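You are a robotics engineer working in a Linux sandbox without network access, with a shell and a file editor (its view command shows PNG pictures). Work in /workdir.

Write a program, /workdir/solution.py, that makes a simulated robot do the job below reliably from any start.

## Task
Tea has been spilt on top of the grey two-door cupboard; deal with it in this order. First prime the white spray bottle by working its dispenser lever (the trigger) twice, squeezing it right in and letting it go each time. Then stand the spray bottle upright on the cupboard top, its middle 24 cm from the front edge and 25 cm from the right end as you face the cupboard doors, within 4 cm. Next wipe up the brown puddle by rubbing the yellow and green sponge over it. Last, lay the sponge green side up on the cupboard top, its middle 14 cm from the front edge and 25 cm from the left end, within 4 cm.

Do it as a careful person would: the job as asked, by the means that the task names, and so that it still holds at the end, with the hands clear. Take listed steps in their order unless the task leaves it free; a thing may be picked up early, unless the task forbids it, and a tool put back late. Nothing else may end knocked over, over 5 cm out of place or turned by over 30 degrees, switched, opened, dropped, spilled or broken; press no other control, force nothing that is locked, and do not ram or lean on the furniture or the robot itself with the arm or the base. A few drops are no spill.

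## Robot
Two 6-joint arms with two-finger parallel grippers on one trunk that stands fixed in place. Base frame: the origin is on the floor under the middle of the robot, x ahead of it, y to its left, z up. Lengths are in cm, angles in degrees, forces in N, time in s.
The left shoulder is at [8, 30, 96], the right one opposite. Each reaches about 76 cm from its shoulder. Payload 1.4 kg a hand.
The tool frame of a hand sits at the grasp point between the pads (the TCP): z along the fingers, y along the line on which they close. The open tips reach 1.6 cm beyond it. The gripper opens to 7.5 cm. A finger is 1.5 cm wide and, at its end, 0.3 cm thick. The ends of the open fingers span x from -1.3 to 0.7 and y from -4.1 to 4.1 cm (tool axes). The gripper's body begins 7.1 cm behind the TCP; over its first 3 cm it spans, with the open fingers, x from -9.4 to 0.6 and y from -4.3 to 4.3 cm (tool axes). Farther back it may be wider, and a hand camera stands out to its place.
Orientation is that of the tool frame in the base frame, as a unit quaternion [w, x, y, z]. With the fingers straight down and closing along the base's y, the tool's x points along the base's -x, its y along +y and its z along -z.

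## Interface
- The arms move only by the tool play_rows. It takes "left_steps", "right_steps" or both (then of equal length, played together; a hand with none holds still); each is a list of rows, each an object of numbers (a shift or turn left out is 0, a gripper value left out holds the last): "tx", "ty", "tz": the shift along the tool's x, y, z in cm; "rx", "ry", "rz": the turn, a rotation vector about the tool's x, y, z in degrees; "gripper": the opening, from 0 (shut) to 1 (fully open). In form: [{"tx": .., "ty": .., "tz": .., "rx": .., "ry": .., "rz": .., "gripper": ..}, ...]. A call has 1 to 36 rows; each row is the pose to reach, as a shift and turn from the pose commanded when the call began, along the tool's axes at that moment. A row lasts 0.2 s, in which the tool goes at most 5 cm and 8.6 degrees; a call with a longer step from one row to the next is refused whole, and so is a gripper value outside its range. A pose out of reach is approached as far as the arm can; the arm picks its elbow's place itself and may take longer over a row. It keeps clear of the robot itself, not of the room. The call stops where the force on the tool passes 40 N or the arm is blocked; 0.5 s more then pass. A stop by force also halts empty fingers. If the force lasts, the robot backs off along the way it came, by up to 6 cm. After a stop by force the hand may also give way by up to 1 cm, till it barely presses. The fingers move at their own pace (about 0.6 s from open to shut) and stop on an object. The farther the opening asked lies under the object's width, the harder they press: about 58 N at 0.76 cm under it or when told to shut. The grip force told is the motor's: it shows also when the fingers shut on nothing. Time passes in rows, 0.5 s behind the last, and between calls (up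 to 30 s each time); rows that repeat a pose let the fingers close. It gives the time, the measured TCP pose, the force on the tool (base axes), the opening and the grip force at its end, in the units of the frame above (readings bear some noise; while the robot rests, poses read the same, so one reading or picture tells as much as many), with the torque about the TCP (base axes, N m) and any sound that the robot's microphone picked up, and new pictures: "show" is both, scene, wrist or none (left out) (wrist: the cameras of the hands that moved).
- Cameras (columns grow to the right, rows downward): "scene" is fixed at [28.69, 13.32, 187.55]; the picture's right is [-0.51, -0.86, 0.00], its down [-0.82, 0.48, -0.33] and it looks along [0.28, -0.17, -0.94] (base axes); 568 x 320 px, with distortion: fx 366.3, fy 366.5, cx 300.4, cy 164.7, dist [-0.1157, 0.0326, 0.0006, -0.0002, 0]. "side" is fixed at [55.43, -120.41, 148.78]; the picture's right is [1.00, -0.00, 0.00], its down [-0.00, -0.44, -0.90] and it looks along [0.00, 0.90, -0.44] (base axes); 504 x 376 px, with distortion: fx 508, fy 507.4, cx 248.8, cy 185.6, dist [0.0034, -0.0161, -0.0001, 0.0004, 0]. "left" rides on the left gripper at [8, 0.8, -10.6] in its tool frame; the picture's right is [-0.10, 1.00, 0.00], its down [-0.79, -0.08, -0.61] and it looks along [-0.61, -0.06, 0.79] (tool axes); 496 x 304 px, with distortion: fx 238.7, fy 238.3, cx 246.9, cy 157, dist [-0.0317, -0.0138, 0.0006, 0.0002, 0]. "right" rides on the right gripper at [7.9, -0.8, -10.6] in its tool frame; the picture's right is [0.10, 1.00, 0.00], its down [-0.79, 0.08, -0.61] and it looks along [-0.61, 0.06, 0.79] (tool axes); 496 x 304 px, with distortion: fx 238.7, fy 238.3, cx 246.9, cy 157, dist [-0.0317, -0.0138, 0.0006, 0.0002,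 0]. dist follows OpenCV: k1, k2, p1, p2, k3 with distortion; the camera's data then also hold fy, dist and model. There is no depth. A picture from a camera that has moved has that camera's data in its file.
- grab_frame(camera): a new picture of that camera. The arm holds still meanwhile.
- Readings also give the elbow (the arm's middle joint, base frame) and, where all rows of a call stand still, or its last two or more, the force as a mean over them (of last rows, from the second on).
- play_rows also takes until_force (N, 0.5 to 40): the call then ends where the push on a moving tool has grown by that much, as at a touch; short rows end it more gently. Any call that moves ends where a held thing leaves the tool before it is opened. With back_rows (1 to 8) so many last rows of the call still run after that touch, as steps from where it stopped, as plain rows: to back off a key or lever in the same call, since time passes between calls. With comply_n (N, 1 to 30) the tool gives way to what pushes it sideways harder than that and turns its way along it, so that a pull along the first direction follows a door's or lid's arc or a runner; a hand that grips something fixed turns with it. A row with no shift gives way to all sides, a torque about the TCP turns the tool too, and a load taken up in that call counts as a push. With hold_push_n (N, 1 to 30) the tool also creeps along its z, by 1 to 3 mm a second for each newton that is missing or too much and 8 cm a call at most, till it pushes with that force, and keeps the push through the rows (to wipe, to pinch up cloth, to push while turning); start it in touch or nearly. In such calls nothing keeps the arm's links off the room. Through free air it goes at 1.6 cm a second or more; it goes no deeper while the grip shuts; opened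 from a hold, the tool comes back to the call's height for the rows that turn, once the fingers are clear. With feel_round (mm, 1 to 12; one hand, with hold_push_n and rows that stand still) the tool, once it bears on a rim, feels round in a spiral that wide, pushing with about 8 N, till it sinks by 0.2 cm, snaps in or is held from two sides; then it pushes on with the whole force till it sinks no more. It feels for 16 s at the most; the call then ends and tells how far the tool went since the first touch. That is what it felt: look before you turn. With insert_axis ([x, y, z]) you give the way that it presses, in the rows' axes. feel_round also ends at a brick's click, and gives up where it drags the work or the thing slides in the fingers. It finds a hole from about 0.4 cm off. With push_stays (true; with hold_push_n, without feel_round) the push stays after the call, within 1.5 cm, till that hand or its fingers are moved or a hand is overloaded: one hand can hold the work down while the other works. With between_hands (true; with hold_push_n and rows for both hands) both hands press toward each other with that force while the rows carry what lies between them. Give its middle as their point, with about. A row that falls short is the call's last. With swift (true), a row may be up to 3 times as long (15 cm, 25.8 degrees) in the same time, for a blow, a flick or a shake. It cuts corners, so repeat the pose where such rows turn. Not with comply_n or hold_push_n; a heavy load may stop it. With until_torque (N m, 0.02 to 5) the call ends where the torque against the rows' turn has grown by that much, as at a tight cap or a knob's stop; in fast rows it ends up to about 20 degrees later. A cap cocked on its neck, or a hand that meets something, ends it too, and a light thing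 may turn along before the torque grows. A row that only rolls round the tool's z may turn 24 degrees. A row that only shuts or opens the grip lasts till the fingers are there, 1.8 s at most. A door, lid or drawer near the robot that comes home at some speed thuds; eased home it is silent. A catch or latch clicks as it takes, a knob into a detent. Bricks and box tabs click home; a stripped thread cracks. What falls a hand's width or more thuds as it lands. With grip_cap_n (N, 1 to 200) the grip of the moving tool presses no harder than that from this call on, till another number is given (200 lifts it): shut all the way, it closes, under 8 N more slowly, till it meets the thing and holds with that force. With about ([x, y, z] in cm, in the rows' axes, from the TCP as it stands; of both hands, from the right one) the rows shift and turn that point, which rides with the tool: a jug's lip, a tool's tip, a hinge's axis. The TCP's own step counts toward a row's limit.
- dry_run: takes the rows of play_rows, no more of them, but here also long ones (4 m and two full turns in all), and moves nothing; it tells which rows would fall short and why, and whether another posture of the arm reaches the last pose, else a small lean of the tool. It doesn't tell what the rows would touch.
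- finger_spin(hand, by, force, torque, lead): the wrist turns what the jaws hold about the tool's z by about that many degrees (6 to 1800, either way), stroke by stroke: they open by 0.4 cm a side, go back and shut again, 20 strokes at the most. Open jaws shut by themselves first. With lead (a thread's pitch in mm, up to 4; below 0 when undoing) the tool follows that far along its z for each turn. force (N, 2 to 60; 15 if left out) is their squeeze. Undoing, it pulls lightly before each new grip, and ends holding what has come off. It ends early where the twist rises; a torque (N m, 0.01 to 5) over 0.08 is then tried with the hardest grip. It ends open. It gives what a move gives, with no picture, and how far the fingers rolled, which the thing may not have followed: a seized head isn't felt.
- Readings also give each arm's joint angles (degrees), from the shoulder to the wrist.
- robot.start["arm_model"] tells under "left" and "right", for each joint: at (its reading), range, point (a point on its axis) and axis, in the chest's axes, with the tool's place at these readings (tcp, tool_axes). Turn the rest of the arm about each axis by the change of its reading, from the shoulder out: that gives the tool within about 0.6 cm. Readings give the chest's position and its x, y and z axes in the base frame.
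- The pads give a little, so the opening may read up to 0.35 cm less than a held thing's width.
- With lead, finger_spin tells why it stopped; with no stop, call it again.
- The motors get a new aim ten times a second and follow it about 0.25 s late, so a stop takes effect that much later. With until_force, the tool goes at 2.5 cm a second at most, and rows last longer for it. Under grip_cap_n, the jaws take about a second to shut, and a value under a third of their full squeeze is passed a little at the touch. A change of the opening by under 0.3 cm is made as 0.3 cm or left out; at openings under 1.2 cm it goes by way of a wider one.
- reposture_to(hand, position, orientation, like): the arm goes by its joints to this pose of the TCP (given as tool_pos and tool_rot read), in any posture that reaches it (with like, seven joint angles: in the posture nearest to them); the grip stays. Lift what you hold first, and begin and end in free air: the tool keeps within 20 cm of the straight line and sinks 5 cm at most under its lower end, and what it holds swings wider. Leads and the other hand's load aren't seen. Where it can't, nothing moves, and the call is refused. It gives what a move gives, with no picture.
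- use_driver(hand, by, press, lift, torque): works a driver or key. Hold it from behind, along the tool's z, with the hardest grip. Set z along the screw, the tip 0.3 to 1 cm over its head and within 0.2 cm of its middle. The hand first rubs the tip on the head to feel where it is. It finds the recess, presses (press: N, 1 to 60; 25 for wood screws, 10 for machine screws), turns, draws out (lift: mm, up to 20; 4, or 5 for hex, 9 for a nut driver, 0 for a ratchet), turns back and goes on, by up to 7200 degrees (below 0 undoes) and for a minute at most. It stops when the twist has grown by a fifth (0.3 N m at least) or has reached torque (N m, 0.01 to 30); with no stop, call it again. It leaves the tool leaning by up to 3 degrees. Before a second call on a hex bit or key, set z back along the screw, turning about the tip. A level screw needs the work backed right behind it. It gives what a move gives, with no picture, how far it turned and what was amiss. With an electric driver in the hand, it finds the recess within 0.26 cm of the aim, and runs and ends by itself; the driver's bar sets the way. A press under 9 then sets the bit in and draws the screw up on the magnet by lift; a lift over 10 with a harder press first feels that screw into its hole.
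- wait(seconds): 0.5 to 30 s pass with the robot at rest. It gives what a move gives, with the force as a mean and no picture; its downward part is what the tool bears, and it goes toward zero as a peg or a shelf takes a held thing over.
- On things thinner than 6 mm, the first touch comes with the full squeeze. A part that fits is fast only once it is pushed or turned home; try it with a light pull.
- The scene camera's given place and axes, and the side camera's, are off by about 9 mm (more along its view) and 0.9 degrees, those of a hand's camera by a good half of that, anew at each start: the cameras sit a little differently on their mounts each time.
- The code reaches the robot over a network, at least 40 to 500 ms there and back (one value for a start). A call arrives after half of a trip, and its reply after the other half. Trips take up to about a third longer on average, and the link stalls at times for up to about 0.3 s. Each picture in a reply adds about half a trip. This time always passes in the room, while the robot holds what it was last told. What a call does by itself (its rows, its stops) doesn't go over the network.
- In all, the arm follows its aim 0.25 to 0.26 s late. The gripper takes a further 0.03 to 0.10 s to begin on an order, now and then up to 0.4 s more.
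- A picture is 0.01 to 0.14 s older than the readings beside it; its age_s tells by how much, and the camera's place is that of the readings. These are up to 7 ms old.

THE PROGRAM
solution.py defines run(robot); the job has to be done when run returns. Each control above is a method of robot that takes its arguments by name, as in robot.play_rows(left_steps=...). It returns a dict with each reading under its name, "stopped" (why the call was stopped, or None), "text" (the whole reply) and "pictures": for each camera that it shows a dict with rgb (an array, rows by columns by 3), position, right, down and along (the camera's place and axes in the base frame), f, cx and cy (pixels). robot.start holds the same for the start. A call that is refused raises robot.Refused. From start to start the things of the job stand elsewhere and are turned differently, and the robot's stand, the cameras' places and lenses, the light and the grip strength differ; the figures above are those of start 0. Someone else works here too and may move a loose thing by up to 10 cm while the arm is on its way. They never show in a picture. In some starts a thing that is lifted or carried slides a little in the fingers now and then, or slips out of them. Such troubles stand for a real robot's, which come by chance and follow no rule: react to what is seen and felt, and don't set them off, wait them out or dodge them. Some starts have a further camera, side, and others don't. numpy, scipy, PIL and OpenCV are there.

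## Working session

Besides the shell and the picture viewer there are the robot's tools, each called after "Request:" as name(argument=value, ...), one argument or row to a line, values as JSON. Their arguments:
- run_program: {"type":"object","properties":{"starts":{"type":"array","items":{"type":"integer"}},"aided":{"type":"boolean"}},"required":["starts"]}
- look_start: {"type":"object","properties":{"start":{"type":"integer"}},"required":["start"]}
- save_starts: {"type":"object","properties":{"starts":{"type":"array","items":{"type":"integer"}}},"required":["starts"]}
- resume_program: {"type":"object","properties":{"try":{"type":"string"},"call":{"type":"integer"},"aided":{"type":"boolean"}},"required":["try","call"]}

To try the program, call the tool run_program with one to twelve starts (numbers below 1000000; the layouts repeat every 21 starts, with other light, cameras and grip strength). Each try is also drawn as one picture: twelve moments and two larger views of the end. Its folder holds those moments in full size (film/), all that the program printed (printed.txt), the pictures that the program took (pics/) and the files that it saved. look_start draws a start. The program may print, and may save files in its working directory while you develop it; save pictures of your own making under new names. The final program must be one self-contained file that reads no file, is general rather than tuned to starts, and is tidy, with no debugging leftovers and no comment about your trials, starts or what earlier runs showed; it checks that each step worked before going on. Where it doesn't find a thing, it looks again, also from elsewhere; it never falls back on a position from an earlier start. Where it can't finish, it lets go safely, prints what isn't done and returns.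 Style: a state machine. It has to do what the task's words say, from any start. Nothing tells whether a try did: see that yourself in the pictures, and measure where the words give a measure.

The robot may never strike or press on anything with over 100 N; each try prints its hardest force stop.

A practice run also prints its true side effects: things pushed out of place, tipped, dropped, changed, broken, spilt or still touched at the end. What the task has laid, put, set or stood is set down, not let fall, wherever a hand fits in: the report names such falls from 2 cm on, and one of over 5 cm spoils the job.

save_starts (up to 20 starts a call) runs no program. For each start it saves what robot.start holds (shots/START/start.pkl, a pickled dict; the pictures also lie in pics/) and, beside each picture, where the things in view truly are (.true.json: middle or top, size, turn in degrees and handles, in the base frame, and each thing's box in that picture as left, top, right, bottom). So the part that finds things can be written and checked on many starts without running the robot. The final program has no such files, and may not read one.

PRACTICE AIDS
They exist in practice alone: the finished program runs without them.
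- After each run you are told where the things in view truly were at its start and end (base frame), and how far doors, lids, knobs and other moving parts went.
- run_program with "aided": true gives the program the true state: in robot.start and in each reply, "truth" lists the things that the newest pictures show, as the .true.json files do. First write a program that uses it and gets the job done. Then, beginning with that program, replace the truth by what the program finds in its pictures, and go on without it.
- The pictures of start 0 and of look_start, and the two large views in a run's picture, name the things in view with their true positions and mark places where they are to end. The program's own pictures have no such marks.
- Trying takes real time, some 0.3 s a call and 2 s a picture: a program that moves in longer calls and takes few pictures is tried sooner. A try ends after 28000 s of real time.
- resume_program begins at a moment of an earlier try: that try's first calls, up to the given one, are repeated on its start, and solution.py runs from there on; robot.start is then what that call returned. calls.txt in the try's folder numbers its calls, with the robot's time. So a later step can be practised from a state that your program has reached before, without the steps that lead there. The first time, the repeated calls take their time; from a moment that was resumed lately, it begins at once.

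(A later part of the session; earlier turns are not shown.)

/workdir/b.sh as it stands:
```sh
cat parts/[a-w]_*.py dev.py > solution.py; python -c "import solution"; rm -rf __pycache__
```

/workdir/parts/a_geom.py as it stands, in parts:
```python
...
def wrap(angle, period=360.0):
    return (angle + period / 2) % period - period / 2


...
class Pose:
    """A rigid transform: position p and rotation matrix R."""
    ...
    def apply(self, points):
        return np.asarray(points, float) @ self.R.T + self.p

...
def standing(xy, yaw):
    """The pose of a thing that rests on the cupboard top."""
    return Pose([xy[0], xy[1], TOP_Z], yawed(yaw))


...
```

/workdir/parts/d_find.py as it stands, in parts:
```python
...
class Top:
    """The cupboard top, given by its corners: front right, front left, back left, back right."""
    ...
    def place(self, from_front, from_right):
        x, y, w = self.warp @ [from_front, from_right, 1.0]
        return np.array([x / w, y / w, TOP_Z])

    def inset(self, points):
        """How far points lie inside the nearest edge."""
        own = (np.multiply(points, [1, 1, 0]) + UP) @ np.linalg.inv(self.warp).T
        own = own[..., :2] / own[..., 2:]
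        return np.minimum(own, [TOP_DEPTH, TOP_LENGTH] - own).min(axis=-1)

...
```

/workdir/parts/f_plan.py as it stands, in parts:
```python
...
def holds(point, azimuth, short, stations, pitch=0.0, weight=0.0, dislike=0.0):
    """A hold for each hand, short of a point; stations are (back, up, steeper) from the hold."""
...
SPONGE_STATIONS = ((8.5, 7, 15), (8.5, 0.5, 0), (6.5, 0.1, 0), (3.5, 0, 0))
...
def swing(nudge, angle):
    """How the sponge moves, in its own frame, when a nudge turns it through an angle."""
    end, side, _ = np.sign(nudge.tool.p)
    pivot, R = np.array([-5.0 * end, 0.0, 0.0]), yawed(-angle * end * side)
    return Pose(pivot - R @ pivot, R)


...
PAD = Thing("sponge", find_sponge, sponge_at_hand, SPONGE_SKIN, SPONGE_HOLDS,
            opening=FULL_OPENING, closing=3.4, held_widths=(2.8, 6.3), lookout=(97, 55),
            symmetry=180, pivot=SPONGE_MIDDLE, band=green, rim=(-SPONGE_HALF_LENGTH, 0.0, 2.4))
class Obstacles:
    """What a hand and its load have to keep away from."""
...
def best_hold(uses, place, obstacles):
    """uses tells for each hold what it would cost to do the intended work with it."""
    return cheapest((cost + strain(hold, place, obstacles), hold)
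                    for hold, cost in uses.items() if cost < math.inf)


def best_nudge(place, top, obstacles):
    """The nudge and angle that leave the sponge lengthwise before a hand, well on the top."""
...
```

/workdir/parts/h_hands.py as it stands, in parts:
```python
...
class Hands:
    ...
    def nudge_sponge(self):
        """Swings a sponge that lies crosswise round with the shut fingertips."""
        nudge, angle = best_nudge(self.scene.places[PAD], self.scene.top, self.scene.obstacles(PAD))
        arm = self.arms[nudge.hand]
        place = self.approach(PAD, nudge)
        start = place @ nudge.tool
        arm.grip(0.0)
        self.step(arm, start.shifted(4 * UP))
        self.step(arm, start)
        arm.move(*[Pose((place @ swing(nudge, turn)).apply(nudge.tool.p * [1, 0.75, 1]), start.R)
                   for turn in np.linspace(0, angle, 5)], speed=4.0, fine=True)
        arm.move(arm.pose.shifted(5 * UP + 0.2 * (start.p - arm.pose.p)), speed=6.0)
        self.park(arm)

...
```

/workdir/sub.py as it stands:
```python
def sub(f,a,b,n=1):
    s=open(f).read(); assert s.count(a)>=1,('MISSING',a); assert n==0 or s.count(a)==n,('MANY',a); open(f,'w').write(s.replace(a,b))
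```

```bash
cd /workdir && cat parts/f_plan.py; cat sub.py sb.sh lg.sh res.py
```

```text
# ---------------------------------------------------------------- ways to hold the things

# Points on the surfaces of the things and of an open hand, to judge the room between them.
BOTTLE_SKIN = np.vstack([drum(1.5, 18, 21)[::4], ring(3.4, 2.1, 14)[::2],
                         block((-3.6, -1, 2, 5.4), (-1, 1), (23, 27)),
                         *[ring(5.3, 2.9, z) for z in (0, 3.5, 7, 10.5)]])
SPONGE_SKIN = block(np.linspace(-4.5, 4.5, 6), np.linspace(-3, 3, 4), (0, SPONGE_HEIGHT))
HAND_SKIN = np.vstack([block((0,), (-4.1, 4.1), (1.6, -1)),
                       block((-4, 0), (-6.2, 6.2), (-4,)),
                       block((-9.4, -4.4, 0.6), (-4.5, 0, 4.5), (-7, -11, -15, -19)),
                       block((7, 10), (-2, 2), (-11.5,))])
LEAST_ROOM = 2.0
LEAST_SLACK = 0.5


@dataclass(eq=False)
class Hold:
    """A hand's pose in a thing's frame, and the stations from which it looks on its way in."""
    hand: str
    tool: Pose
    stations: list
    weight: float
    dislike: float

    @property
    def way_in(self):
        """The stations near the thing, which can't be left out."""
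        return [station for station in self.stations if gap(station.p, (0, 0)) < 12]

    def stops_at(self, station, place):
        return station in self.way_in or slack(self.hand, place @ station) > 2 * LEAST_SLACK

    def straight_out(self, radius, azimuth):
        """The thing's place at a distance from the shoulder, the hand heading straight out."""
        return standing(shoulder(self.hand) + radius * yawed(azimuth)[:, 0],
                        azimuth - heading(self.tool.R[:, 2]))

    def shortfall(self, points):
        """How far the farthest of some points lies beyond where the held thing's middle can go."""
        reach = next(radius for radius in np.arange(80, 0, -0.5) if slack(
            self.hand, (self.straight_out(radius, 0) @ self.tool).shifted(2 * UP)) > LEAST_SLACK)
        return max(gap(point, shoulder(self.hand)) for point in points) - reach


def holds(point, azimuth, short, stations, pitch=0.0, weight=0.0, dislike=0.0):
    """A hold for each hand, short of a point; stations are (back, up, steeper) from the hold."""
    ahead = yawed(azimuth)[:, 0]
    tool = Pose(np.array(point) - short * ahead, aim(azimuth, pitch))
    poses = [Pose(tool.p + up * UP - back * ahead, aim(azimuth, pitch + steeper))
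             for back, up, steeper in stations]
    return [Hold(hand, tool, poses, weight, dislike) for hand in SIDES]


BOTTLE_STATIONS = ((20, 0, 0), (13, 0, 0), (8, 0, 0), (4, 0, 0))
SPONGE_STATIONS = ((8.5, 7, 15), (8.5, 0.5, 0), (6.5, 0.1, 0), (3.5, 0, 0))

# From the side, low enough to pass under the head; the fingers then rise to collar and trigger.
TRIGGER_RISE = 1.6
TRIGGER_HOLDS = [hold for side, skew in itertools.product((-1, 1), (-2, 3, 8, 13))
                 for hold in holds((1.5, 0, 19.0), side * (90 + skew), 0.3,
                                   BOTTLE_STATIONS + ((0, 0, 0),), dislike=((skew - 7) / 6) ** 2)]
# Under the collar, from the sides on which the fingers miss the trigger and the head's tail.
NECK_HOLDS = [hold for azimuth, pitch in itertools.product((*range(-90, 91, 15), 180), (-12, -5, 2))
              for hold in holds((0, 0, 18.7), azimuth, 0.4, BOTTLE_STATIONS, pitch, weight=11.0,
                                dislike=(pitch + 12) / 7 * (0 < abs(azimuth) < 70))]
# Across the sponge's width, from either end.
SPONGE_HOLDS = [hold for end, pitch, short in itertools.product((0, 180), (47, 41), (0, 1.2, 2.2))
                for hold in holds((0, 0, 2.4), end, short, SPONGE_STATIONS, pitch,
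                                  dislike=(47 - pitch) / 6 + short)]
# Shut fingertips beside one end of the sponge, to swing it about its other end.
NUDGES = [replace(hold, tool=hold.tool.shifted(spot))
          for azimuth, pitch in itertools.product(range(0, 360, 20), (47, 41))
          for hold in holds((0, 0, 2.6), azimuth, 0, SPONGE_STATIONS[:1], pitch,
                            dislike=(47 - pitch) / 6)
          for spot in block((-3.0, 3.0), (-5.6, 5.6), (0,))]


def swing(nudge, angle):
    """How the sponge moves, in its own frame, when a nudge turns it through an angle."""
    end, side, _ = np.sign(nudge.tool.p)
    pivot, R = np.array([-5.0 * end, 0.0, 0.0]), yawed(-angle * end * side)
    return Pose(pivot - R @ pivot, R)


@dataclass(eq=False)
class Thing:
    """A loose thing: how it is found from afar and from near, and how it is picked up."""
    name: str
    find: callable
    at_hand: callable
    skin: np.ndarray
    holds: list
    opening: float
    closing: float
    held_widths: tuple
    lookout: tuple
    symmetry: int
    pivot: np.ndarray
    band: callable
    rim: tuple

    def resting(self, pose):
        """The place on the top that a pose seen or held by a slightly tilted hand stands for."""
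        return standing(pose.apply(self.pivot), pose.yaw)

    def alike(self, one, other, leeway):
        return (gap(one.apply(self.pivot), other.apply(self.pivot)) < leeway
                and abs(wrap(one.yaw - other.yaw, self.symmetry)) < 25)


SPRAY = Thing("spray bottle", find_bottle, bottle_at_hand, BOTTLE_SKIN, NECK_HOLDS,
              opening=5.0, closing=0.0, held_widths=(2.3, 3.9), lookout=(99, 12), symmetry=360,
              pivot=COLLAR, band=teal, rim=(-1.48, 0.0, 20.64))
PAD = Thing("sponge", find_sponge, sponge_at_hand, SPONGE_SKIN, SPONGE_HOLDS,
            opening=FULL_OPENING, closing=3.4, held_widths=(2.8, 6.3), lookout=(97, 55),
            symmetry=180, pivot=SPONGE_MIDDLE, band=green, rim=(-SPONGE_HALF_LENGTH, 0.0, 2.4))


class Obstacles:
    """What a hand and its load have to keep away from."""

    def __init__(self, skins):
        self.tree = cKDTree(np.vstack([np.empty((0, 3)), *skins]))

    def room(self, points):
        return min(float(self.tree.query(points, distance_upper_bound=10)[0].min()), 10.0)

    def way(self, hand, start, end, skin, wanted, over=None):
        """Waypoints to a pose that bend as far as the room requires, staying over a given top."""
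        middle = start.blend(end, 0.5)
        inward = -yawed(heading(middle.p - shoulder(hand)))[:, 0]

        def merit(bend):
            poses = route(start, [middle.shifted(bend * inward), end], 15.0)
            room = np.minimum([self.room(pose.apply(skin)) for pose in poses], wanted)
            spare = min(LEAST_SLACK, *[slack(hand, pose) for pose in poses])
            inside = np.minimum(over.inset([pose.p for pose in poses]), 6).mean() if over else 0
            return room.min() + room.mean() + 5 * spare + 2 * inside - 0.02 * abs(bend)

        return middle.shifted(max((0, 3, 6, 10, 14, -3, -6, -10), key=merit) * inward), end


def strain(hold, place, obstacles):
    """How awkward it is to take or leave a thing at a place with a hold; inf if it can't be."""
    tool = place @ hold.tool
    spare = slack(hold.hand, tool, hold.weight)
    if spare < 2 * LEAST_SLACK:
        return math.inf
    way_in = [place @ station for station in hold.way_in]
    spare = min(spare, *[slack(hold.hand, pose) for pose in way_in])
    room = obstacles.room(np.vstack([pose.apply(HAND_SKIN) for pose in [tool, *way_in]]))
    if spare < 2 * LEAST_SLACK or room < LEAST_ROOM / 2:
        return math.inf
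    aside = wrap(heading(tool.R[:, 2]) - heading(tool.p - shoulder(hold.hand)))
    return hold.dislike + 4 / spare + 4 / room + (aside / 45) ** 2


def cheapest(options):
    """The (cost, choice) pair of least cost, or (inf, None) if none is feasible."""
    return min([(math.inf, None), *options], key=lambda option: option[0])


def best_hold(uses, place, obstacles):
    """uses tells for each hold what it would cost to do the intended work with it."""
    return cheapest((cost + strain(hold, place, obstacles), hold)
                    for hold, cost in uses.items() if cost < math.inf)


def best_nudge(place, top, obstacles):
    """The nudge and angle that leave the sponge lengthwise before a hand, well on the top."""
    def cost(nudge, angle):
        end = place @ swing(nudge, angle)
        if top.inset(end.p) < min(5.0, top.inset(place.p)):
            return math.inf
        askew = wrap(end.yaw - heading(end.p - shoulder(nudge.hand)), 180)
        return (strain(nudge, place, obstacles) + 8 / obstacles.room(end.apply(SPONGE_SKIN))
                + (askew / 30) ** 2 + ((gap(end.p, shoulder(nudge.hand)) - 52) / 5) ** 2)

    _, choice = cheapest((cost(*pair), pair) for pair in itertools.product(NUDGES, (25, 40, 55)))
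    if choice is None:
        raise Setback("the sponge is out of reach")
    return choice


def rubbing_lanes(hold, stain, top, obstacles):
    """Arcs of sponge places about the shoulder that cover a stain, the middle one first."""
    x, y, _ = (stain - shoulder(hold.hand)).T
    radii, angles = np.hypot(x, y), np.degrees(np.arctan2(y, x))
    half = max(np.ptp(radii) / 2 + 2.5 - SPONGE_HALF_LENGTH, 1.5)
    lanes = []
    for offset in sorted(np.linspace(-half, half, 1 + 2 * math.ceil(half / 4)), key=abs):
        lane = []
        for angle in np.linspace(angles.min() - 3, angles.max() + 3, 9):
            for radius in (radii.min() + radii.max()) / 2 + offset - np.arange(0, 6, 0.5):
                place = hold.straight_out(radius, angle)
                tool = place @ hold.tool
                skin = np.vstack([place.apply(SPONGE_SKIN), tool.apply(HAND_SKIN)])
                if (slack(hold.hand, tool.shifted(2 * UP)) > LEAST_SLACK and top.inset(place.p) > 3
                        and obstacles.room(skin) > LEAST_ROOM):
                    lane.append(place)
                    break
        if len(lane) > 2:
            lanes.append(lane)
    return lanes


def sub(f,a,b,n=1):
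    s=open(f).read(); assert s.count(a)>=1,('MISSING',a); assert n==0 or s.count(a)==n,('MANY',a); open(f,'w').write(s.replace(a,b))
#!/bin/bash
# setbacks only, for a run number
for d in $(ls -d runs/$1_*); do echo -n "${d#runs/}: "; awk '/^  #/{n=$1} /^==/{s=substr($2,1,5);c[s]++} /^!!|REFUSED|^Trace|Error/{printf "[%s %s %s] ", s,n,substr($0,4,48)} END{for(k in c) if(c[k]>2||(k=="WIPE"&&c[k]>1)) printf "%s*%d ",k,c[k]}' $d/log.txt | cut -c1-260; echo; done | grep -v -e "^$" -e ": $"
#!/bin/bash
# lg.sh start from to
d=$(ls -d runs/*_start$1 2>/dev/null| tail -1); [ -d "$1" ] && d=$1
awk -v a=${2:-0} -v b=${3:-9999} '/^  #/{n=substr($1,2)+0} n>=a&&n<=b&&!/ pic /' $d/log.txt | sed -e 's/F \[[^]]*, \([-0-9.]*\)\]/Fz \1/; s/[][,]//g; s/  */ /g'
# end errors from the last truth lines of aided logs
import sys,re,glob,pickle,numpy as np
for d in sorted(sum([glob.glob('runs/%s_*'%a) for a in sys.argv[1:]],[])):
    T={}
    for e in pickle.load(open(d+'/log.pkl','rb')):
        for t in e.get('truth') or []: T[t['name']]=t
    if not T: continue
    c=np.array(T['supply cupboard top']['centre'][:2]) if 'centre' in T['supply cupboard top'] else np.array(T['supply cupboard top']['top'][:2])
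    print(d[5:],(np.array(T['spray bottle']['centre'][:2])-c-[4,-15]).round(1),(np.array(T['sponge']['centre'][:2])-c-[-6,15]).round(1),end='; ')
```

```bash
cd /workdir && sed -n '1,/def approach/p' parts/h_hands.py; sed -n '/def rub/,$p' parts/h_hands.py; cat parts/g_scene.py; sed -n '/^class Arm/,$p' parts/e_arm.py
```

```text
# ---------------------------------------------------------------- handling things

PARKED = {hand: Pose([41.0, 36.0 * side, 108.0], aim(0)) for hand, side in SIDES.items()}
CARRY_HEIGHT = 2.4
MOST_SLIDE = 1.0
RISE_PER_NEWTON = 1.3
RUBBING_FORCE = 4.0


class Hands:
    """The two arms, of which one at a time works, holding one thing at most."""

    def __init__(self, robot, scene):
        self.scene = scene
        self.arms = {hand: Arm(robot, hand) for hand in SIDES}
        self.thing = self.hold = self.rim = None
        self.engaged = set()

    @property
    def arm(self):
        return self.arms[self.hold.hand]

    def travel(self, arm, target):
        arm.move(*self.scene.obstacles().way(arm.hand, arm.pose, target, HAND_SKIN, 6.0))

    def park(self, arm):
        """Draws the fingers straight out of what they were at, and takes the arm aside."""
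        if arm in self.engaged:
            self.engaged.discard(arm)
            ahead = yawed(heading(arm.pose.R[:, 2]))[:, 0]
            rise = max(TOP_Z + 9 - arm.pose.p[2], 0) * UP
            ways = [arm.pose.shifted(rise - back * ahead) for back in (11, 8, 5)]
            out = next((way for way in ways if slack(arm.hand, way) > LEAST_SLACK), ways[-1])
            arm.move(arm.pose.shifted(rise / 2), out, speed=8.0, load=0.0)
        if np.linalg.norm(arm.pose.p - PARKED[arm.hand].p) > 3:
            self.travel(arm, PARKED[arm.hand])
        if arm.width < FULL_OPENING - 0.3:
            arm.grip(FULL_OPENING)

    def other_views(self, height, pitch):
        """Pictures of the top from elsewhere: each hand, and the side camera if there is one."""
        for aside, azimuth in ((22, 10), (14, 25)):
            for hand, side in SIDES.items():
                yield self.look_from(self.arms[hand],
                                     Pose([41, aside * side, height], aim(-azimuth * side, pitch)))
        if "side" in self.scene.views:
            yield self.scene.look("side")

    def look_from(self, arm, pose):
        self.travel(arm, pose)
        view = arm.look()
        view.balance_on(self.scene.top.plan().points[::4, ::4])
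        self.park(arm)
        return view

    def locate(self, thing):
        """A thing's place after a new look, from elsewhere too if the scene camera leaves doubt."""
        scene = self.scene
        if not (scene.survey(thing) and thing in scene.places):
            finds = (thing.at_hand(view, rough) or rough
                     for view in self.other_views(*thing.lookout)
                     if (rough := thing.find(view, scene.top)))
            found = next(finds, scene.sightings.get(thing))
            if found is None:
                raise Setback(f"the {thing.name} is not to be seen")
            if thing not in scene.places or not thing.alike(found, scene.places[thing], 7.0):
                scene.note(thing, found)
        return scene.places[thing]

    def sight(self, arm, thing, expected, leeway):
        """A thing's place by the hand's camera, which has to be near the expected one."""
        place = thing.at_hand(arm.look(), expected)
        self.scene.note(thing, place)
        if place is None or not thing.alike(place, expected, leeway):
            raise Setback(f"the {thing.name} is not where it was")
        return place

    def line_up(self, thing, hold, expected, station):
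        """Steers by the hand's camera till the hand is at a station in the thing's frame. It
        does not follow a thing that gives way, since it may be pushing it."""
        arm, distance = self.arms[hold.hand], np.linalg.norm(station.p - hold.tool.p)
        allowed = np.array([0.4, 0.2, 0.4]) * max(1, distance / 7) ** 3
        for _ in range(3):
            place = self.sight(arm, thing, expected, 1.2 + distance / 6)
            target = place @ station
            if (np.abs((target.p - arm.pose.p) @ yawed(heading(target.R[:, 2]))) < allowed).all():
                break
            self.step(arm, target)
        return place

    def step(self, arm, target):
        if slack(arm.hand, target) < LEAST_SLACK / 2:
            raise Setback("the hand can't follow")
        arm.move(target, speed=7.0, fine=True)
        arm.settle(target, 0.3, 2)

    def approach(self, thing, hold):
    def rub(self, stain):
        """Rubs the held sponge to and fro over a stain, and lifts it off."""
        arm, tool = self.arm, self.hold.tool
        lanes = rubbing_lanes(self.hold, stain, self.scene.top, self.scene.obstacles(PAD))
        if not lanes:
            raise Setback("the sponge does not reach the tea")
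        self.carry(lanes[0][0])
        arm.move(lanes[0][0] @ tool, speed=4.0, load=-RUBBING_FORCE)
        for lane in 2 * lanes:
            arm.move(*[place @ tool for place in lane + lane[::-1]], speed=8.0)
            self.check_grip()
        arm.move(arm.pose.shifted(CARRY_HEIGHT * UP), speed=4.0, load=0.5)

    def inspect(self, spot):
        """Takes the sponge aside and looks at a spot of the top with the free hand."""
        side, pivot = SIDES[self.hold.hand], shoulder(self.hold.hand)
        self.carry(self.hold.straight_out(gap(spot, pivot) - 10, heading(spot - pivot) + 14 * side))
        self.scene.note(PAD, self.arm.pose @ self.hold.tool.inverse())
        free = next(arm for arm in self.arms.values() if arm is not self.arm)
        azimuth = heading(spot - shoulder(free.hand))
        poses = [Pose(spot + 16 * UP - short * yawed(azimuth)[:, 0], aim(azimuth, 55))
                 for short in range(16, 40, 2)]
        return self.look_from(free, max(poses, key=lambda pose: min(slack(free.hand, pose), 2)))


# ---------------------------------------------------------------- what is known of the scene

class Scene:
    """The cupboard top, the tea and the things' last known places. The scene camera sits a
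    little off its stated place, so what it shows is shifted to agree with the hands' cameras."""

    def __init__(self, robot):
        self.robot = robot
        self.shift = np.zeros(3)
        self.views = {camera: [self.prepared(picture, camera)]
                      for camera, picture in robot.start["pictures"].items() if camera not in SIDES}
        self.top = None
        self.stain = np.empty((0, 3))
        self.places = {}
        self.sightings = {}

    def prepared(self, picture, camera):
        view = View(picture)
        view.balance_on(Plan((55, -35), (90, 35), cell=1.0).points)
        if camera == "scene":
            view.pose = view.pose.shifted(self.shift)
        return view

    def look(self, camera="scene"):
        view = self.prepared(self.robot.grab_frame(camera=camera)["pictures"][camera], camera)
        self.views[camera].append(view)
        return view

    def survey(self, thing):
        """Seeks a thing with the scene camera and tells whether it shows. What a hand has found
        out about its place holds for as long as this camera sees no change."""
        before, found = self.sightings.pop(thing, None), thing.find(self.look(), self.top)
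        if found:
            self.sightings[thing] = found
            if not (before and thing.alike(found, before, 1.5)):
                self.places[thing] = found
        return found is not None

    def note(self, thing, place):
        """Records a thing's place, or with None that it is not where it was."""
        if place is None:
            self.places.pop(thing, None)
        else:
            self.places[thing] = thing.resting(place)

    def align(self, thing):
        """Shifts all else so that the scene camera sees a thing where a hand has found it."""
        place, sighting = self.places[thing], self.sightings.get(thing)
        if sighting and gap(place.p, sighting.p - self.shift) < 8:
            shift = place.p - sighting.p
            self.shift = self.shift + shift
            self.top = Top(self.top.corners + shift[:2])
            self.stain = self.stain + shift
            for view in self.views["scene"]:
                view.pose = view.pose.shifted(shift)
            for poses in (self.places, self.sightings):
                poses.update({key: pose.shifted(shift) for key, pose in poses.items()})
            self.places[thing] = place

    def tea(self, view):
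        """The patches of tea in a picture, leaving out the coloured things."""
        for thing, place in self.places.items():
            view.mask_out(place.apply(thing.skin * [1.3, 1.5, 1.0]))
        return find_tea(view, self.top)

    def obstacles(self, apart_from=None):
        return Obstacles([place.apply(thing.skin) for thing, place in self.places.items()
                          if thing is not apart_from])

    def free_places(self, thing, keep_clear=()):
        """Dry places on the near half of the top where a thing may be left for a moment."""
        others, wet = self.obstacles(thing), Obstacles([self.stain, *keep_clear])
        for from_front, from_right, yaw in itertools.product(
                (8, 11, 15), range(12, 69, 4), range(0, thing.symmetry, 20)):
            place = standing(self.top.place(from_front, from_right), yaw)
            skin = place.apply(thing.skin)
            if others.room(skin) > 5 and wet.room(skin) > 3:
                yield place


class Arm:
    """One arm with its gripper and camera. It keeps track of the commanded pose, which lies off
    the measured one by what the load and the joints' friction take up."""

    def __init__(self, robot, hand):
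        self.robot, self.hand = robot, hand
        self.reading = robot.start
        self.command, self.load, self.drag = self.pose, 0.0, np.zeros(6)
        self.mount_shift, self.clear = np.zeros(3), None

    @property
    def pose(self):
        w, *axis = self.reading[f"{self.hand}_tool_rot"]
        R = Rotation.from_quat([*axis, w]).as_matrix()
        return Pose(self.reading[f"{self.hand}_tool_pos"], R)

    @property
    def width(self):
        return self.reading[f"{self.hand}_width"]

    @property
    def squeeze(self):
        return self.reading[f"{self.hand}_finger_force"]

    def play(self, commands, opening=None):
        """Plays poses as rows; tells whether all of them ran."""
        for first in range(0, len(commands), 36):
            batch = commands[first:first + 36]
            steps = [self.command.inverse() @ command for command in batch]
            rows = [dict(zip(ROW_KEYS, map(float, [*step.p, *rotvec(step.R)]))) for step in steps]
            if opening is not None:
                rows[0]["gripper"] = opening / FULL_OPENING
            self.reading = self.robot.play_rows(**{f"{self.hand}_steps": rows})
            if self.reading["stopped"] or "out of reach" in self.reading["text"]:
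                self.command, self.load, self.drag = self.pose, 0.0, np.zeros(6)
                return False
            self.command = batch[-1]
        return True

    def move(self, *waypoints, speed=18.0, load=None, fine=False):
        """Goes through waypoints while the weight borne changes to load. Something soft that
        settles in the fingers may stop the call as if it had left them; the move then goes on."""
        load = self.load if load is None else load
        for _ in range(4):
            poses = route(self.pose, waypoints, speed, 0.3 * abs(load - self.load))
            if self.play(self.commands_for(poses, load, fine)):
                self.load = load
                return
            if not ("left the tool" in str(self.reading["stopped"]) and 4 < self.squeeze < 25):
                break
            waypoints = waypoints[-1:]
        raise Setback(self.reading["stopped"] or "the arm fell short")

    def commands_for(self, poses, load, fine):
        """What to ask for so that the tool passes through poses despite load and friction. A fine
        move also keeps whatever else the command now leads by; any other lets that fade."""
        joints = braced(self.hand, self.pose, self.load)
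        trim = joints_for(self.hand, self.command) - joints - FRICTION * self.drag
        commands = [self.command]
        for count, pose in enumerate(poses, 1):
            rest = 1 - count / len(poses)
            before, joints = joints, braced(self.hand, pose, load + rest * (self.load - load))
            self.drag = np.clip(self.drag * (1 if fine else 0.5) + (joints - before) / 0.002, -1, 1)
            lead = FRICTION * self.drag + trim * (1 if fine else rest)
            last, following = commands[-1], pose_for(self.hand, joints + lead)
            rows = math.ceil(travel_time(last, following, 24.0, 42.0) / ROW_TIME)
            commands += [last.blend(following, (row + 1) / rows) for row in range(rows)]
        return commands[1:]

    def settle(self, target, within=0.3, tries=4):
        """Takes up what the joints' friction has left of the way to a target."""
        for _ in range(tries):
            if np.linalg.norm(target.p - self.pose.p) < within:
                break
            self.move(target, speed=4.0, fine=True)

    def grip(self, opening):
        """Works the fingers on the spot; tells what was heard meanwhile."""
        heard = ""
        for _ in range(3):
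            finished = self.play([self.command] * 2, opening)
            heard += str(self.reading.get("heard") or "")
            if finished:
                break
        return heard

    def look(self):
        view = View(self.robot.grab_frame(camera=self.hand)["pictures"][self.hand])
        view.pose = view.pose.shifted(self.pose.R @ self.mount_shift)
        if self.clear is not None:
            view.clear = self.clear
        return view

    def calibrate(self):
        """Finds how the camera sits against the open fingers."""
        found = find_fingers(self.look(), self.pose)
        if found:
            self.mount_shift, self.clear = self.mount_shift + found[0], found[1]
        return found is not None
```

View /workdir/runs/029_start141421/film.png

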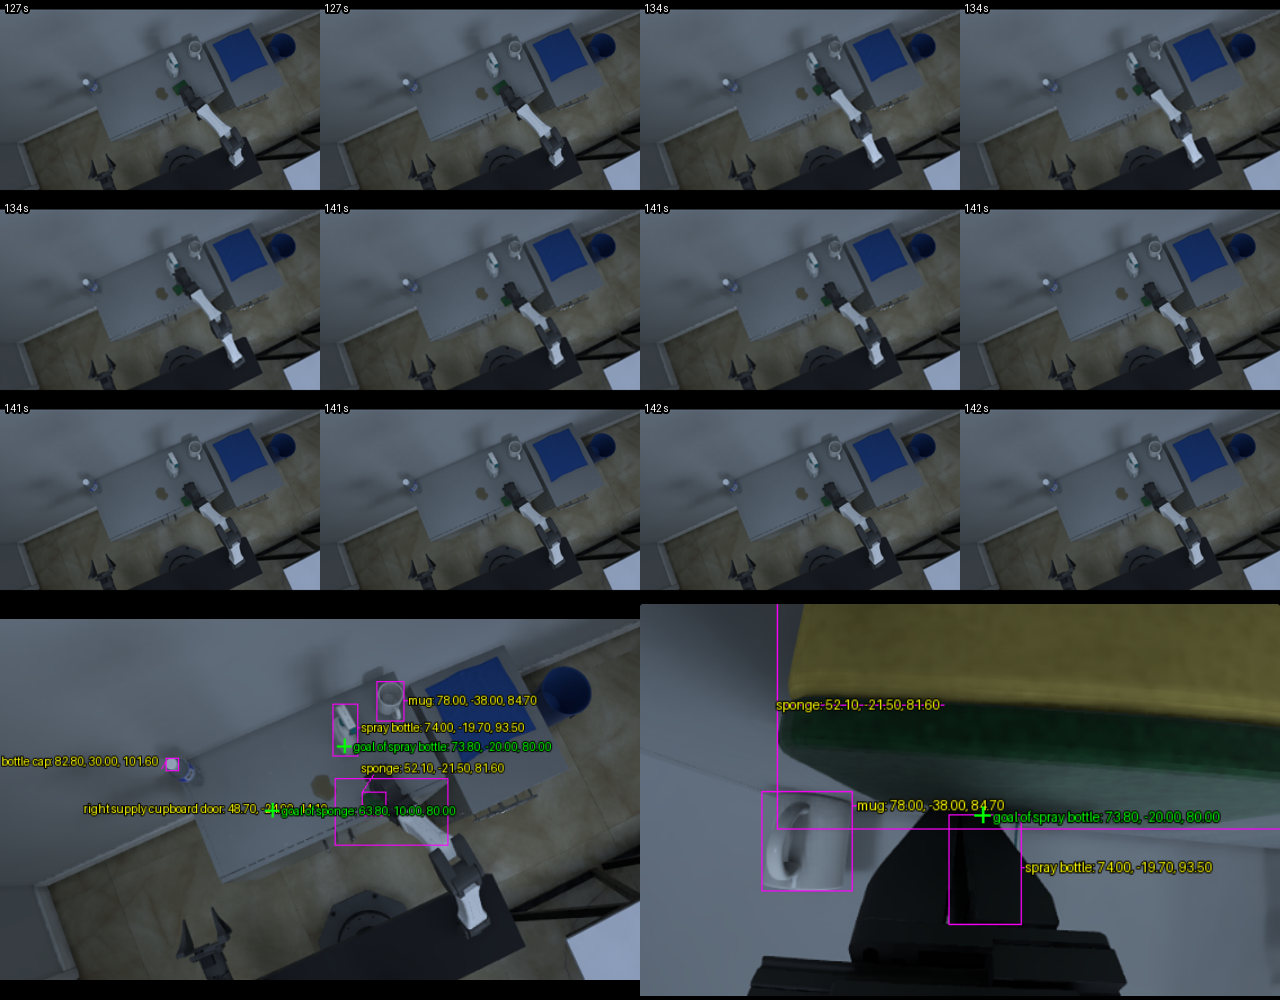

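```bash
cd /workdir && cat > nud.py <<'E'
# nudges in aided logs: hand start/end, true sponge before/after
import re,glob,sys
for d in sorted(sum([glob.glob('runs/%s_*'%a) for a in sys.argv[1:]],[])):
    try: L=open(d+'/log.txt').read().split('\n')
    except: continue
    for i,l in enumerate(L):
        if l.startswith('approach sponge'):
            j=i+1
            while j<len(L) and not L[j].startswith(('approach','survey sponge')): j+=1
            seg=L[i:j+1]
            shut=[s for s in seg if re.search(r' w -?0\.\d+ ',s)]
            if len(shut)>3:
                b=[re.search(r'trueS\((.*?)\)',s) for s in seg if 'trueS' in s]
                P=[re.search(r'\[(.*?)\]',s).group(1) for s in shut]
                low=[p for p in P if float(p.split(',')[2])<84]
                print(d[5:],' '.join(l.split()[2:6]),'|',b and b[0].group(1),'->',b and b[-1].group(1),'|',low[-2:])
E
python nud.py 017 018 019 020 021 022 023 024 | sed -e 's/ 81.6 top83.2//g'
```

```text
017_start23 right psi-80 az10 pitch47 | 53.3 -26.7 y-90 -> 57.2 -27.5 y19 | ['47.41, -23.93, 82.43', '57.2, -23.55, 82.74']
017_start25 right psi-60 az14 pitch47 | 62.1 -20.2 y76 -> 61.7 -20.1 y14 | ['66.91, -24.03, 82.76', '62.07, -24.18, 82.13']
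021_start28 right psi-100 az-0 pitch47 | 61.1 -19.8 y-79 -> 58.9 -20.7 y24 | ['65.64, -15.97, 82.06', '56.09, -17.44, 81.34']
021_start30 right psi-80 az2 pitch47 | 60.1 -25.7 y81 -> 56.2 -24.1 y-10 | ['65.05, -29.18, 82.74', '55.56, -27.96, 82.27']
022_start40 right psi-80 az5 pitch47 | 63.4 -33.3 y85 -> 59.3 -32.0 y22 | ['68.99, -36.92, 83.75', '61.05, -37.01, 82.69']
022_start44 right psi-80 az10 pitch47 | 53.3 -26.7 y-90 -> 56.9 -27.3 y18 | ['47.3, -23.56, 82.47', '57.15, -23.17, 82.62']
022_start46 right psi-60 az16 pitch47 | 62.1 -20.2 y76 -> 60.7 -19.8 y19 | ['67.04, -23.73, 82.38', '61.84, -23.87, 82.05']
022_start49 right psi-100 az-0 pitch47 | 61.1 -19.8 y-79 -> 51.8 -21.5 y-81 | ['66.65, -21.84, 81.95', '57.41, -23.28, 81.91']
022_start49 right psi-80 az19 pitch47 | 51.8 -21.5 y-81 -> 55.2 -22.2 y20 | ['45.52, -19.47, 82.4', '55.08, -18.0, 82.27']
023_start51 right psi-80 az1 pitch47 | 60.1 -25.7 y81 -> 56.1 -24.3 y-6 | ['65.21, -29.46, 82.99', '55.45, -28.29, 82.23']
024_start2020 right psi-60 az16 pitch47 | 62.1 -20.2 y76 -> 60.8 -19.8 y17 | ['67.13, -23.81, 82.78', '61.87, -23.88, 82.1']
024_start3028 right psi-60 az16 pitch47 | 62.1 -20.2 y76 -> 61.3 -20.1 y11 | ['67.07, -23.92, 82.82', '61.65, -24.04, 82.04']
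024_start40007 right psi-80 az10 pitch47 | 53.3 -26.7 y-90 -> 57.3 -27.6 y20 | ['47.65, -23.94, 82.65', '57.12, -23.72, 82.76']
024_start50020 right psi-80 az4 pitch47 | 63.4 -33.3 y85 -> 59.5 -31.9 y23 | ['68.98, -37.01, 83.67', '60.97, -37.15, 82.74']
024_start600016 right psi-80 az-2 pitch47 | 62.1 -20.2 y76 -> 59.5 -19.5 y31 | ['67.26, -23.56, 82.86', '61.58, -23.86, 82.35']
024_start700012 right psi-100 az-15 pitch47 | 63.4 -33.3 y85 -> 56.5 -32.9 y74 | ['68.67, -36.84, 83.31', '61.02, -36.66, 82.64']
024_start700012 right psi-80 az-5 pitch47 | 56.5 -32.9 y74 -> 60.2 -35.5 y-1 | ['51.97, -28.72, 83.66', '61.37, -31.65, 83.75']
024_start812345 right psi-80 az11 pitch47 | 53.3 -26.7 y-90 -> 57.1 -27.7 y20 | ['47.43, -23.74, 82.56', '57.1, -23.63, 82.6']
```

```bash
cd /workdir && python - <<'E'
from sub import sub
f='parts/f_plan.py'
sub(f,"holds((0, 0, 2.6), azimuth, 0, SPONGE_STATIONS[:1], pitch,","holds((0, 0, 2.6), azimuth, -0.5, SPONGE_STATIONS[:1], pitch,")
sub(f,"(-5.6, 5.6), (0,))]","(-6.1, 6.1), (0,))]")
sub(f,'''    return Pose(pivot - R @ pivot, R)

''','''    return Pose(pivot - R @ pivot, R)


def touch_point(nudge, angle):
    """Where the hand bears on the sponge when a nudge has turned it through an angle."""
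    return swing(nudge, angle).apply(nudge.tool.p * [1, 0.73, 1])

''')
sub(f,'''    """The nudge and angle that leave the sponge lengthwise before a hand, well on the top."""
    def cost(nudge, angle):
        end = place @ swing(nudge, angle)
        if top.inset(end.p) < min(5.0, top.inset(place.p)):
''','''    """The nudge and angle that leave the sponge lengthwise before a hand. It has to stay well on
    the top even if the fingers drag it along instead of swinging it."""
    def cost(nudge, angle):
        end = place @ swing(nudge, angle)
        dragged = place.apply(touch_point(nudge, angle) - touch_point(nudge, 0))
        if top.inset([end.p, dragged]).min() < min(5.0, top.inset(place.p)):
''')
sub('parts/h_hands.py',"Pose((place @ swing(nudge, turn)).apply(nudge.tool.p * [1, 0.75, 1]), start.R)","Pose(place.apply(touch_point(nudge, turn)), start.R)")
E
cat parts/[a-w]_*.py > cand.py
cat > nudsim.py <<'E'
import sys,importlib,numpy as np,itertools
S=importlib.import_module(sys.argv[1])
def mk(cx,cy): return S.Top(np.array([[cx-20,cy-40],[cx-20,cy+40],[cx+20,cy+40],[cx+20,cy-40]],float))
def sim(cx,cy,x,y,yaw,by):
    top=mk(cx,cy);ob=S.Obstacles([S.standing(top.place(24,25),by).apply(S.BOTTLE_SKIN)]);p=S.standing(np.array([x,y,80.]),yaw);o=''
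    for k in range(5):
        if S.best_hold(dict.fromkeys(S.PAD.holds,0.),p,ob)[1]: return k,o
        try: n,a=S.best_nudge(p,top,ob)
        except S.Setback: return -1,o
        d=p.R@(S.swing(n,a).apply(n.tool.p)-n.tool.p);p=p@S.swing(n,a);o+=' %s%d->(%.0f %.0f y%.0f)'%('push' if d[0]>0 else 'pull',a,*p.p[:2],S.wrap(p.yaw,180))
    return -2,o
for c in [(69.8,-10,53.3,-26.7,-90,79),(74.8,0,62.1,-20.2,76,15),(69.8,-5,61.1,-19.8,-79,183),(69.8,-5,60.1,-25.7,81,92),(74.8,0,58.3,-25.9,-90,93),(74.8,-5,63.4,-33.3,85,0),(69.8,-10,63.4,-33.3,85,90)]: print(c,sim(*c))
for yaw in (90,65,-65):
    print(yaw,[' '.join(str(sim(69.8,-5,x,y,yaw,0)[0]) for y in (-34,-27,-20,-12)) for x in (53,56,59,61,63,65)])
E
(time python nudsim.py final_025 > o1.txt) 2>&1 | grep real & python nudsim.py cand > o2.txt; wait; cat o1.txt; echo; cat o2.txt
```

```text
real	0m3.824s
(69.8, -10, 53.3, -26.7, -90, 79) (1, ' push55->(57 -29 y35)')
(74.8, 0, 62.1, -20.2, 76, 15) (1, ' pull25->(60 -19 y51)')
(69.8, -5, 61.1, -19.8, -79, 183) (1, ' pull55->(57 -18 y46)')
(69.8, -5, 60.1, -25.7, 81, 92) (1, ' pull55->(56 -23 y26)')
(74.8, 0, 58.3, -25.9, -90, 93) (1, ' push55->(62 -28 y35)')
(74.8, -5, 63.4, -33.3, 85, 0) (1, ' pull40->(60 -32 y45)')
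(69.8, -10, 63.4, -33.3, 85, 90) (1, ' pull55->(60 -31 y30)')
90 ['1 1 0 0', '1 1 1 1', '1 1 1 1', '1 1 1 1', '1 1 1 1', '1 1 1 1']
65 ['0 0 0 0', '0 0 0 0', '0 0 0 0', '1 0 0 0', '1 1 0 0', '1 1 1 1']
-65 ['0 0 0 0', '0 0 1 0', '0 0 1 0', '0 1 1 1', '1 1 1 1', '1 1 1 1']

(69.8, -10, 53.3, -26.7, -90, 79) (1, ' push55->(57 -29 y35)')
(74.8, 0, 62.1, -20.2, 76, 15) (1, ' push55->(66 -23 y21)')
(69.8, -5, 61.1, -19.8, -79, 183) (1, ' pull40->(58 -19 y61)')
(69.8, -5, 60.1, -25.7, 81, 92) (1, ' push55->(64 -28 y26)')
(74.8, 0, 58.3, -25.9, -90, 93) (1, ' push55->(62 -28 y35)')
(74.8, -5, 63.4, -33.3, 85, 0) (1, ' push55->(67 -36 y30)')
(69.8, -10, 63.4, -33.3, 85, 90) (1, ' pull55->(60 -31 y30)')
90 ['1 1 0 0', '1 1 1 1', '1 1 1 1', '1 1 1 1', '1 1 1 1', '1 1 1 1']
65 ['0 0 0 0', '0 0 0 0', '0 0 0 0', '1 0 0 0', '1 1 0 0', '1 1 1 1']
-65 ['0 0 0 0', '0 0 1 0', '0 0 1 0', '0 1 1 1', '1 1 1 1', '1 1 1 1']
```

```bash
cd /workdir && sh b.sh
```

```text
(no output)
```

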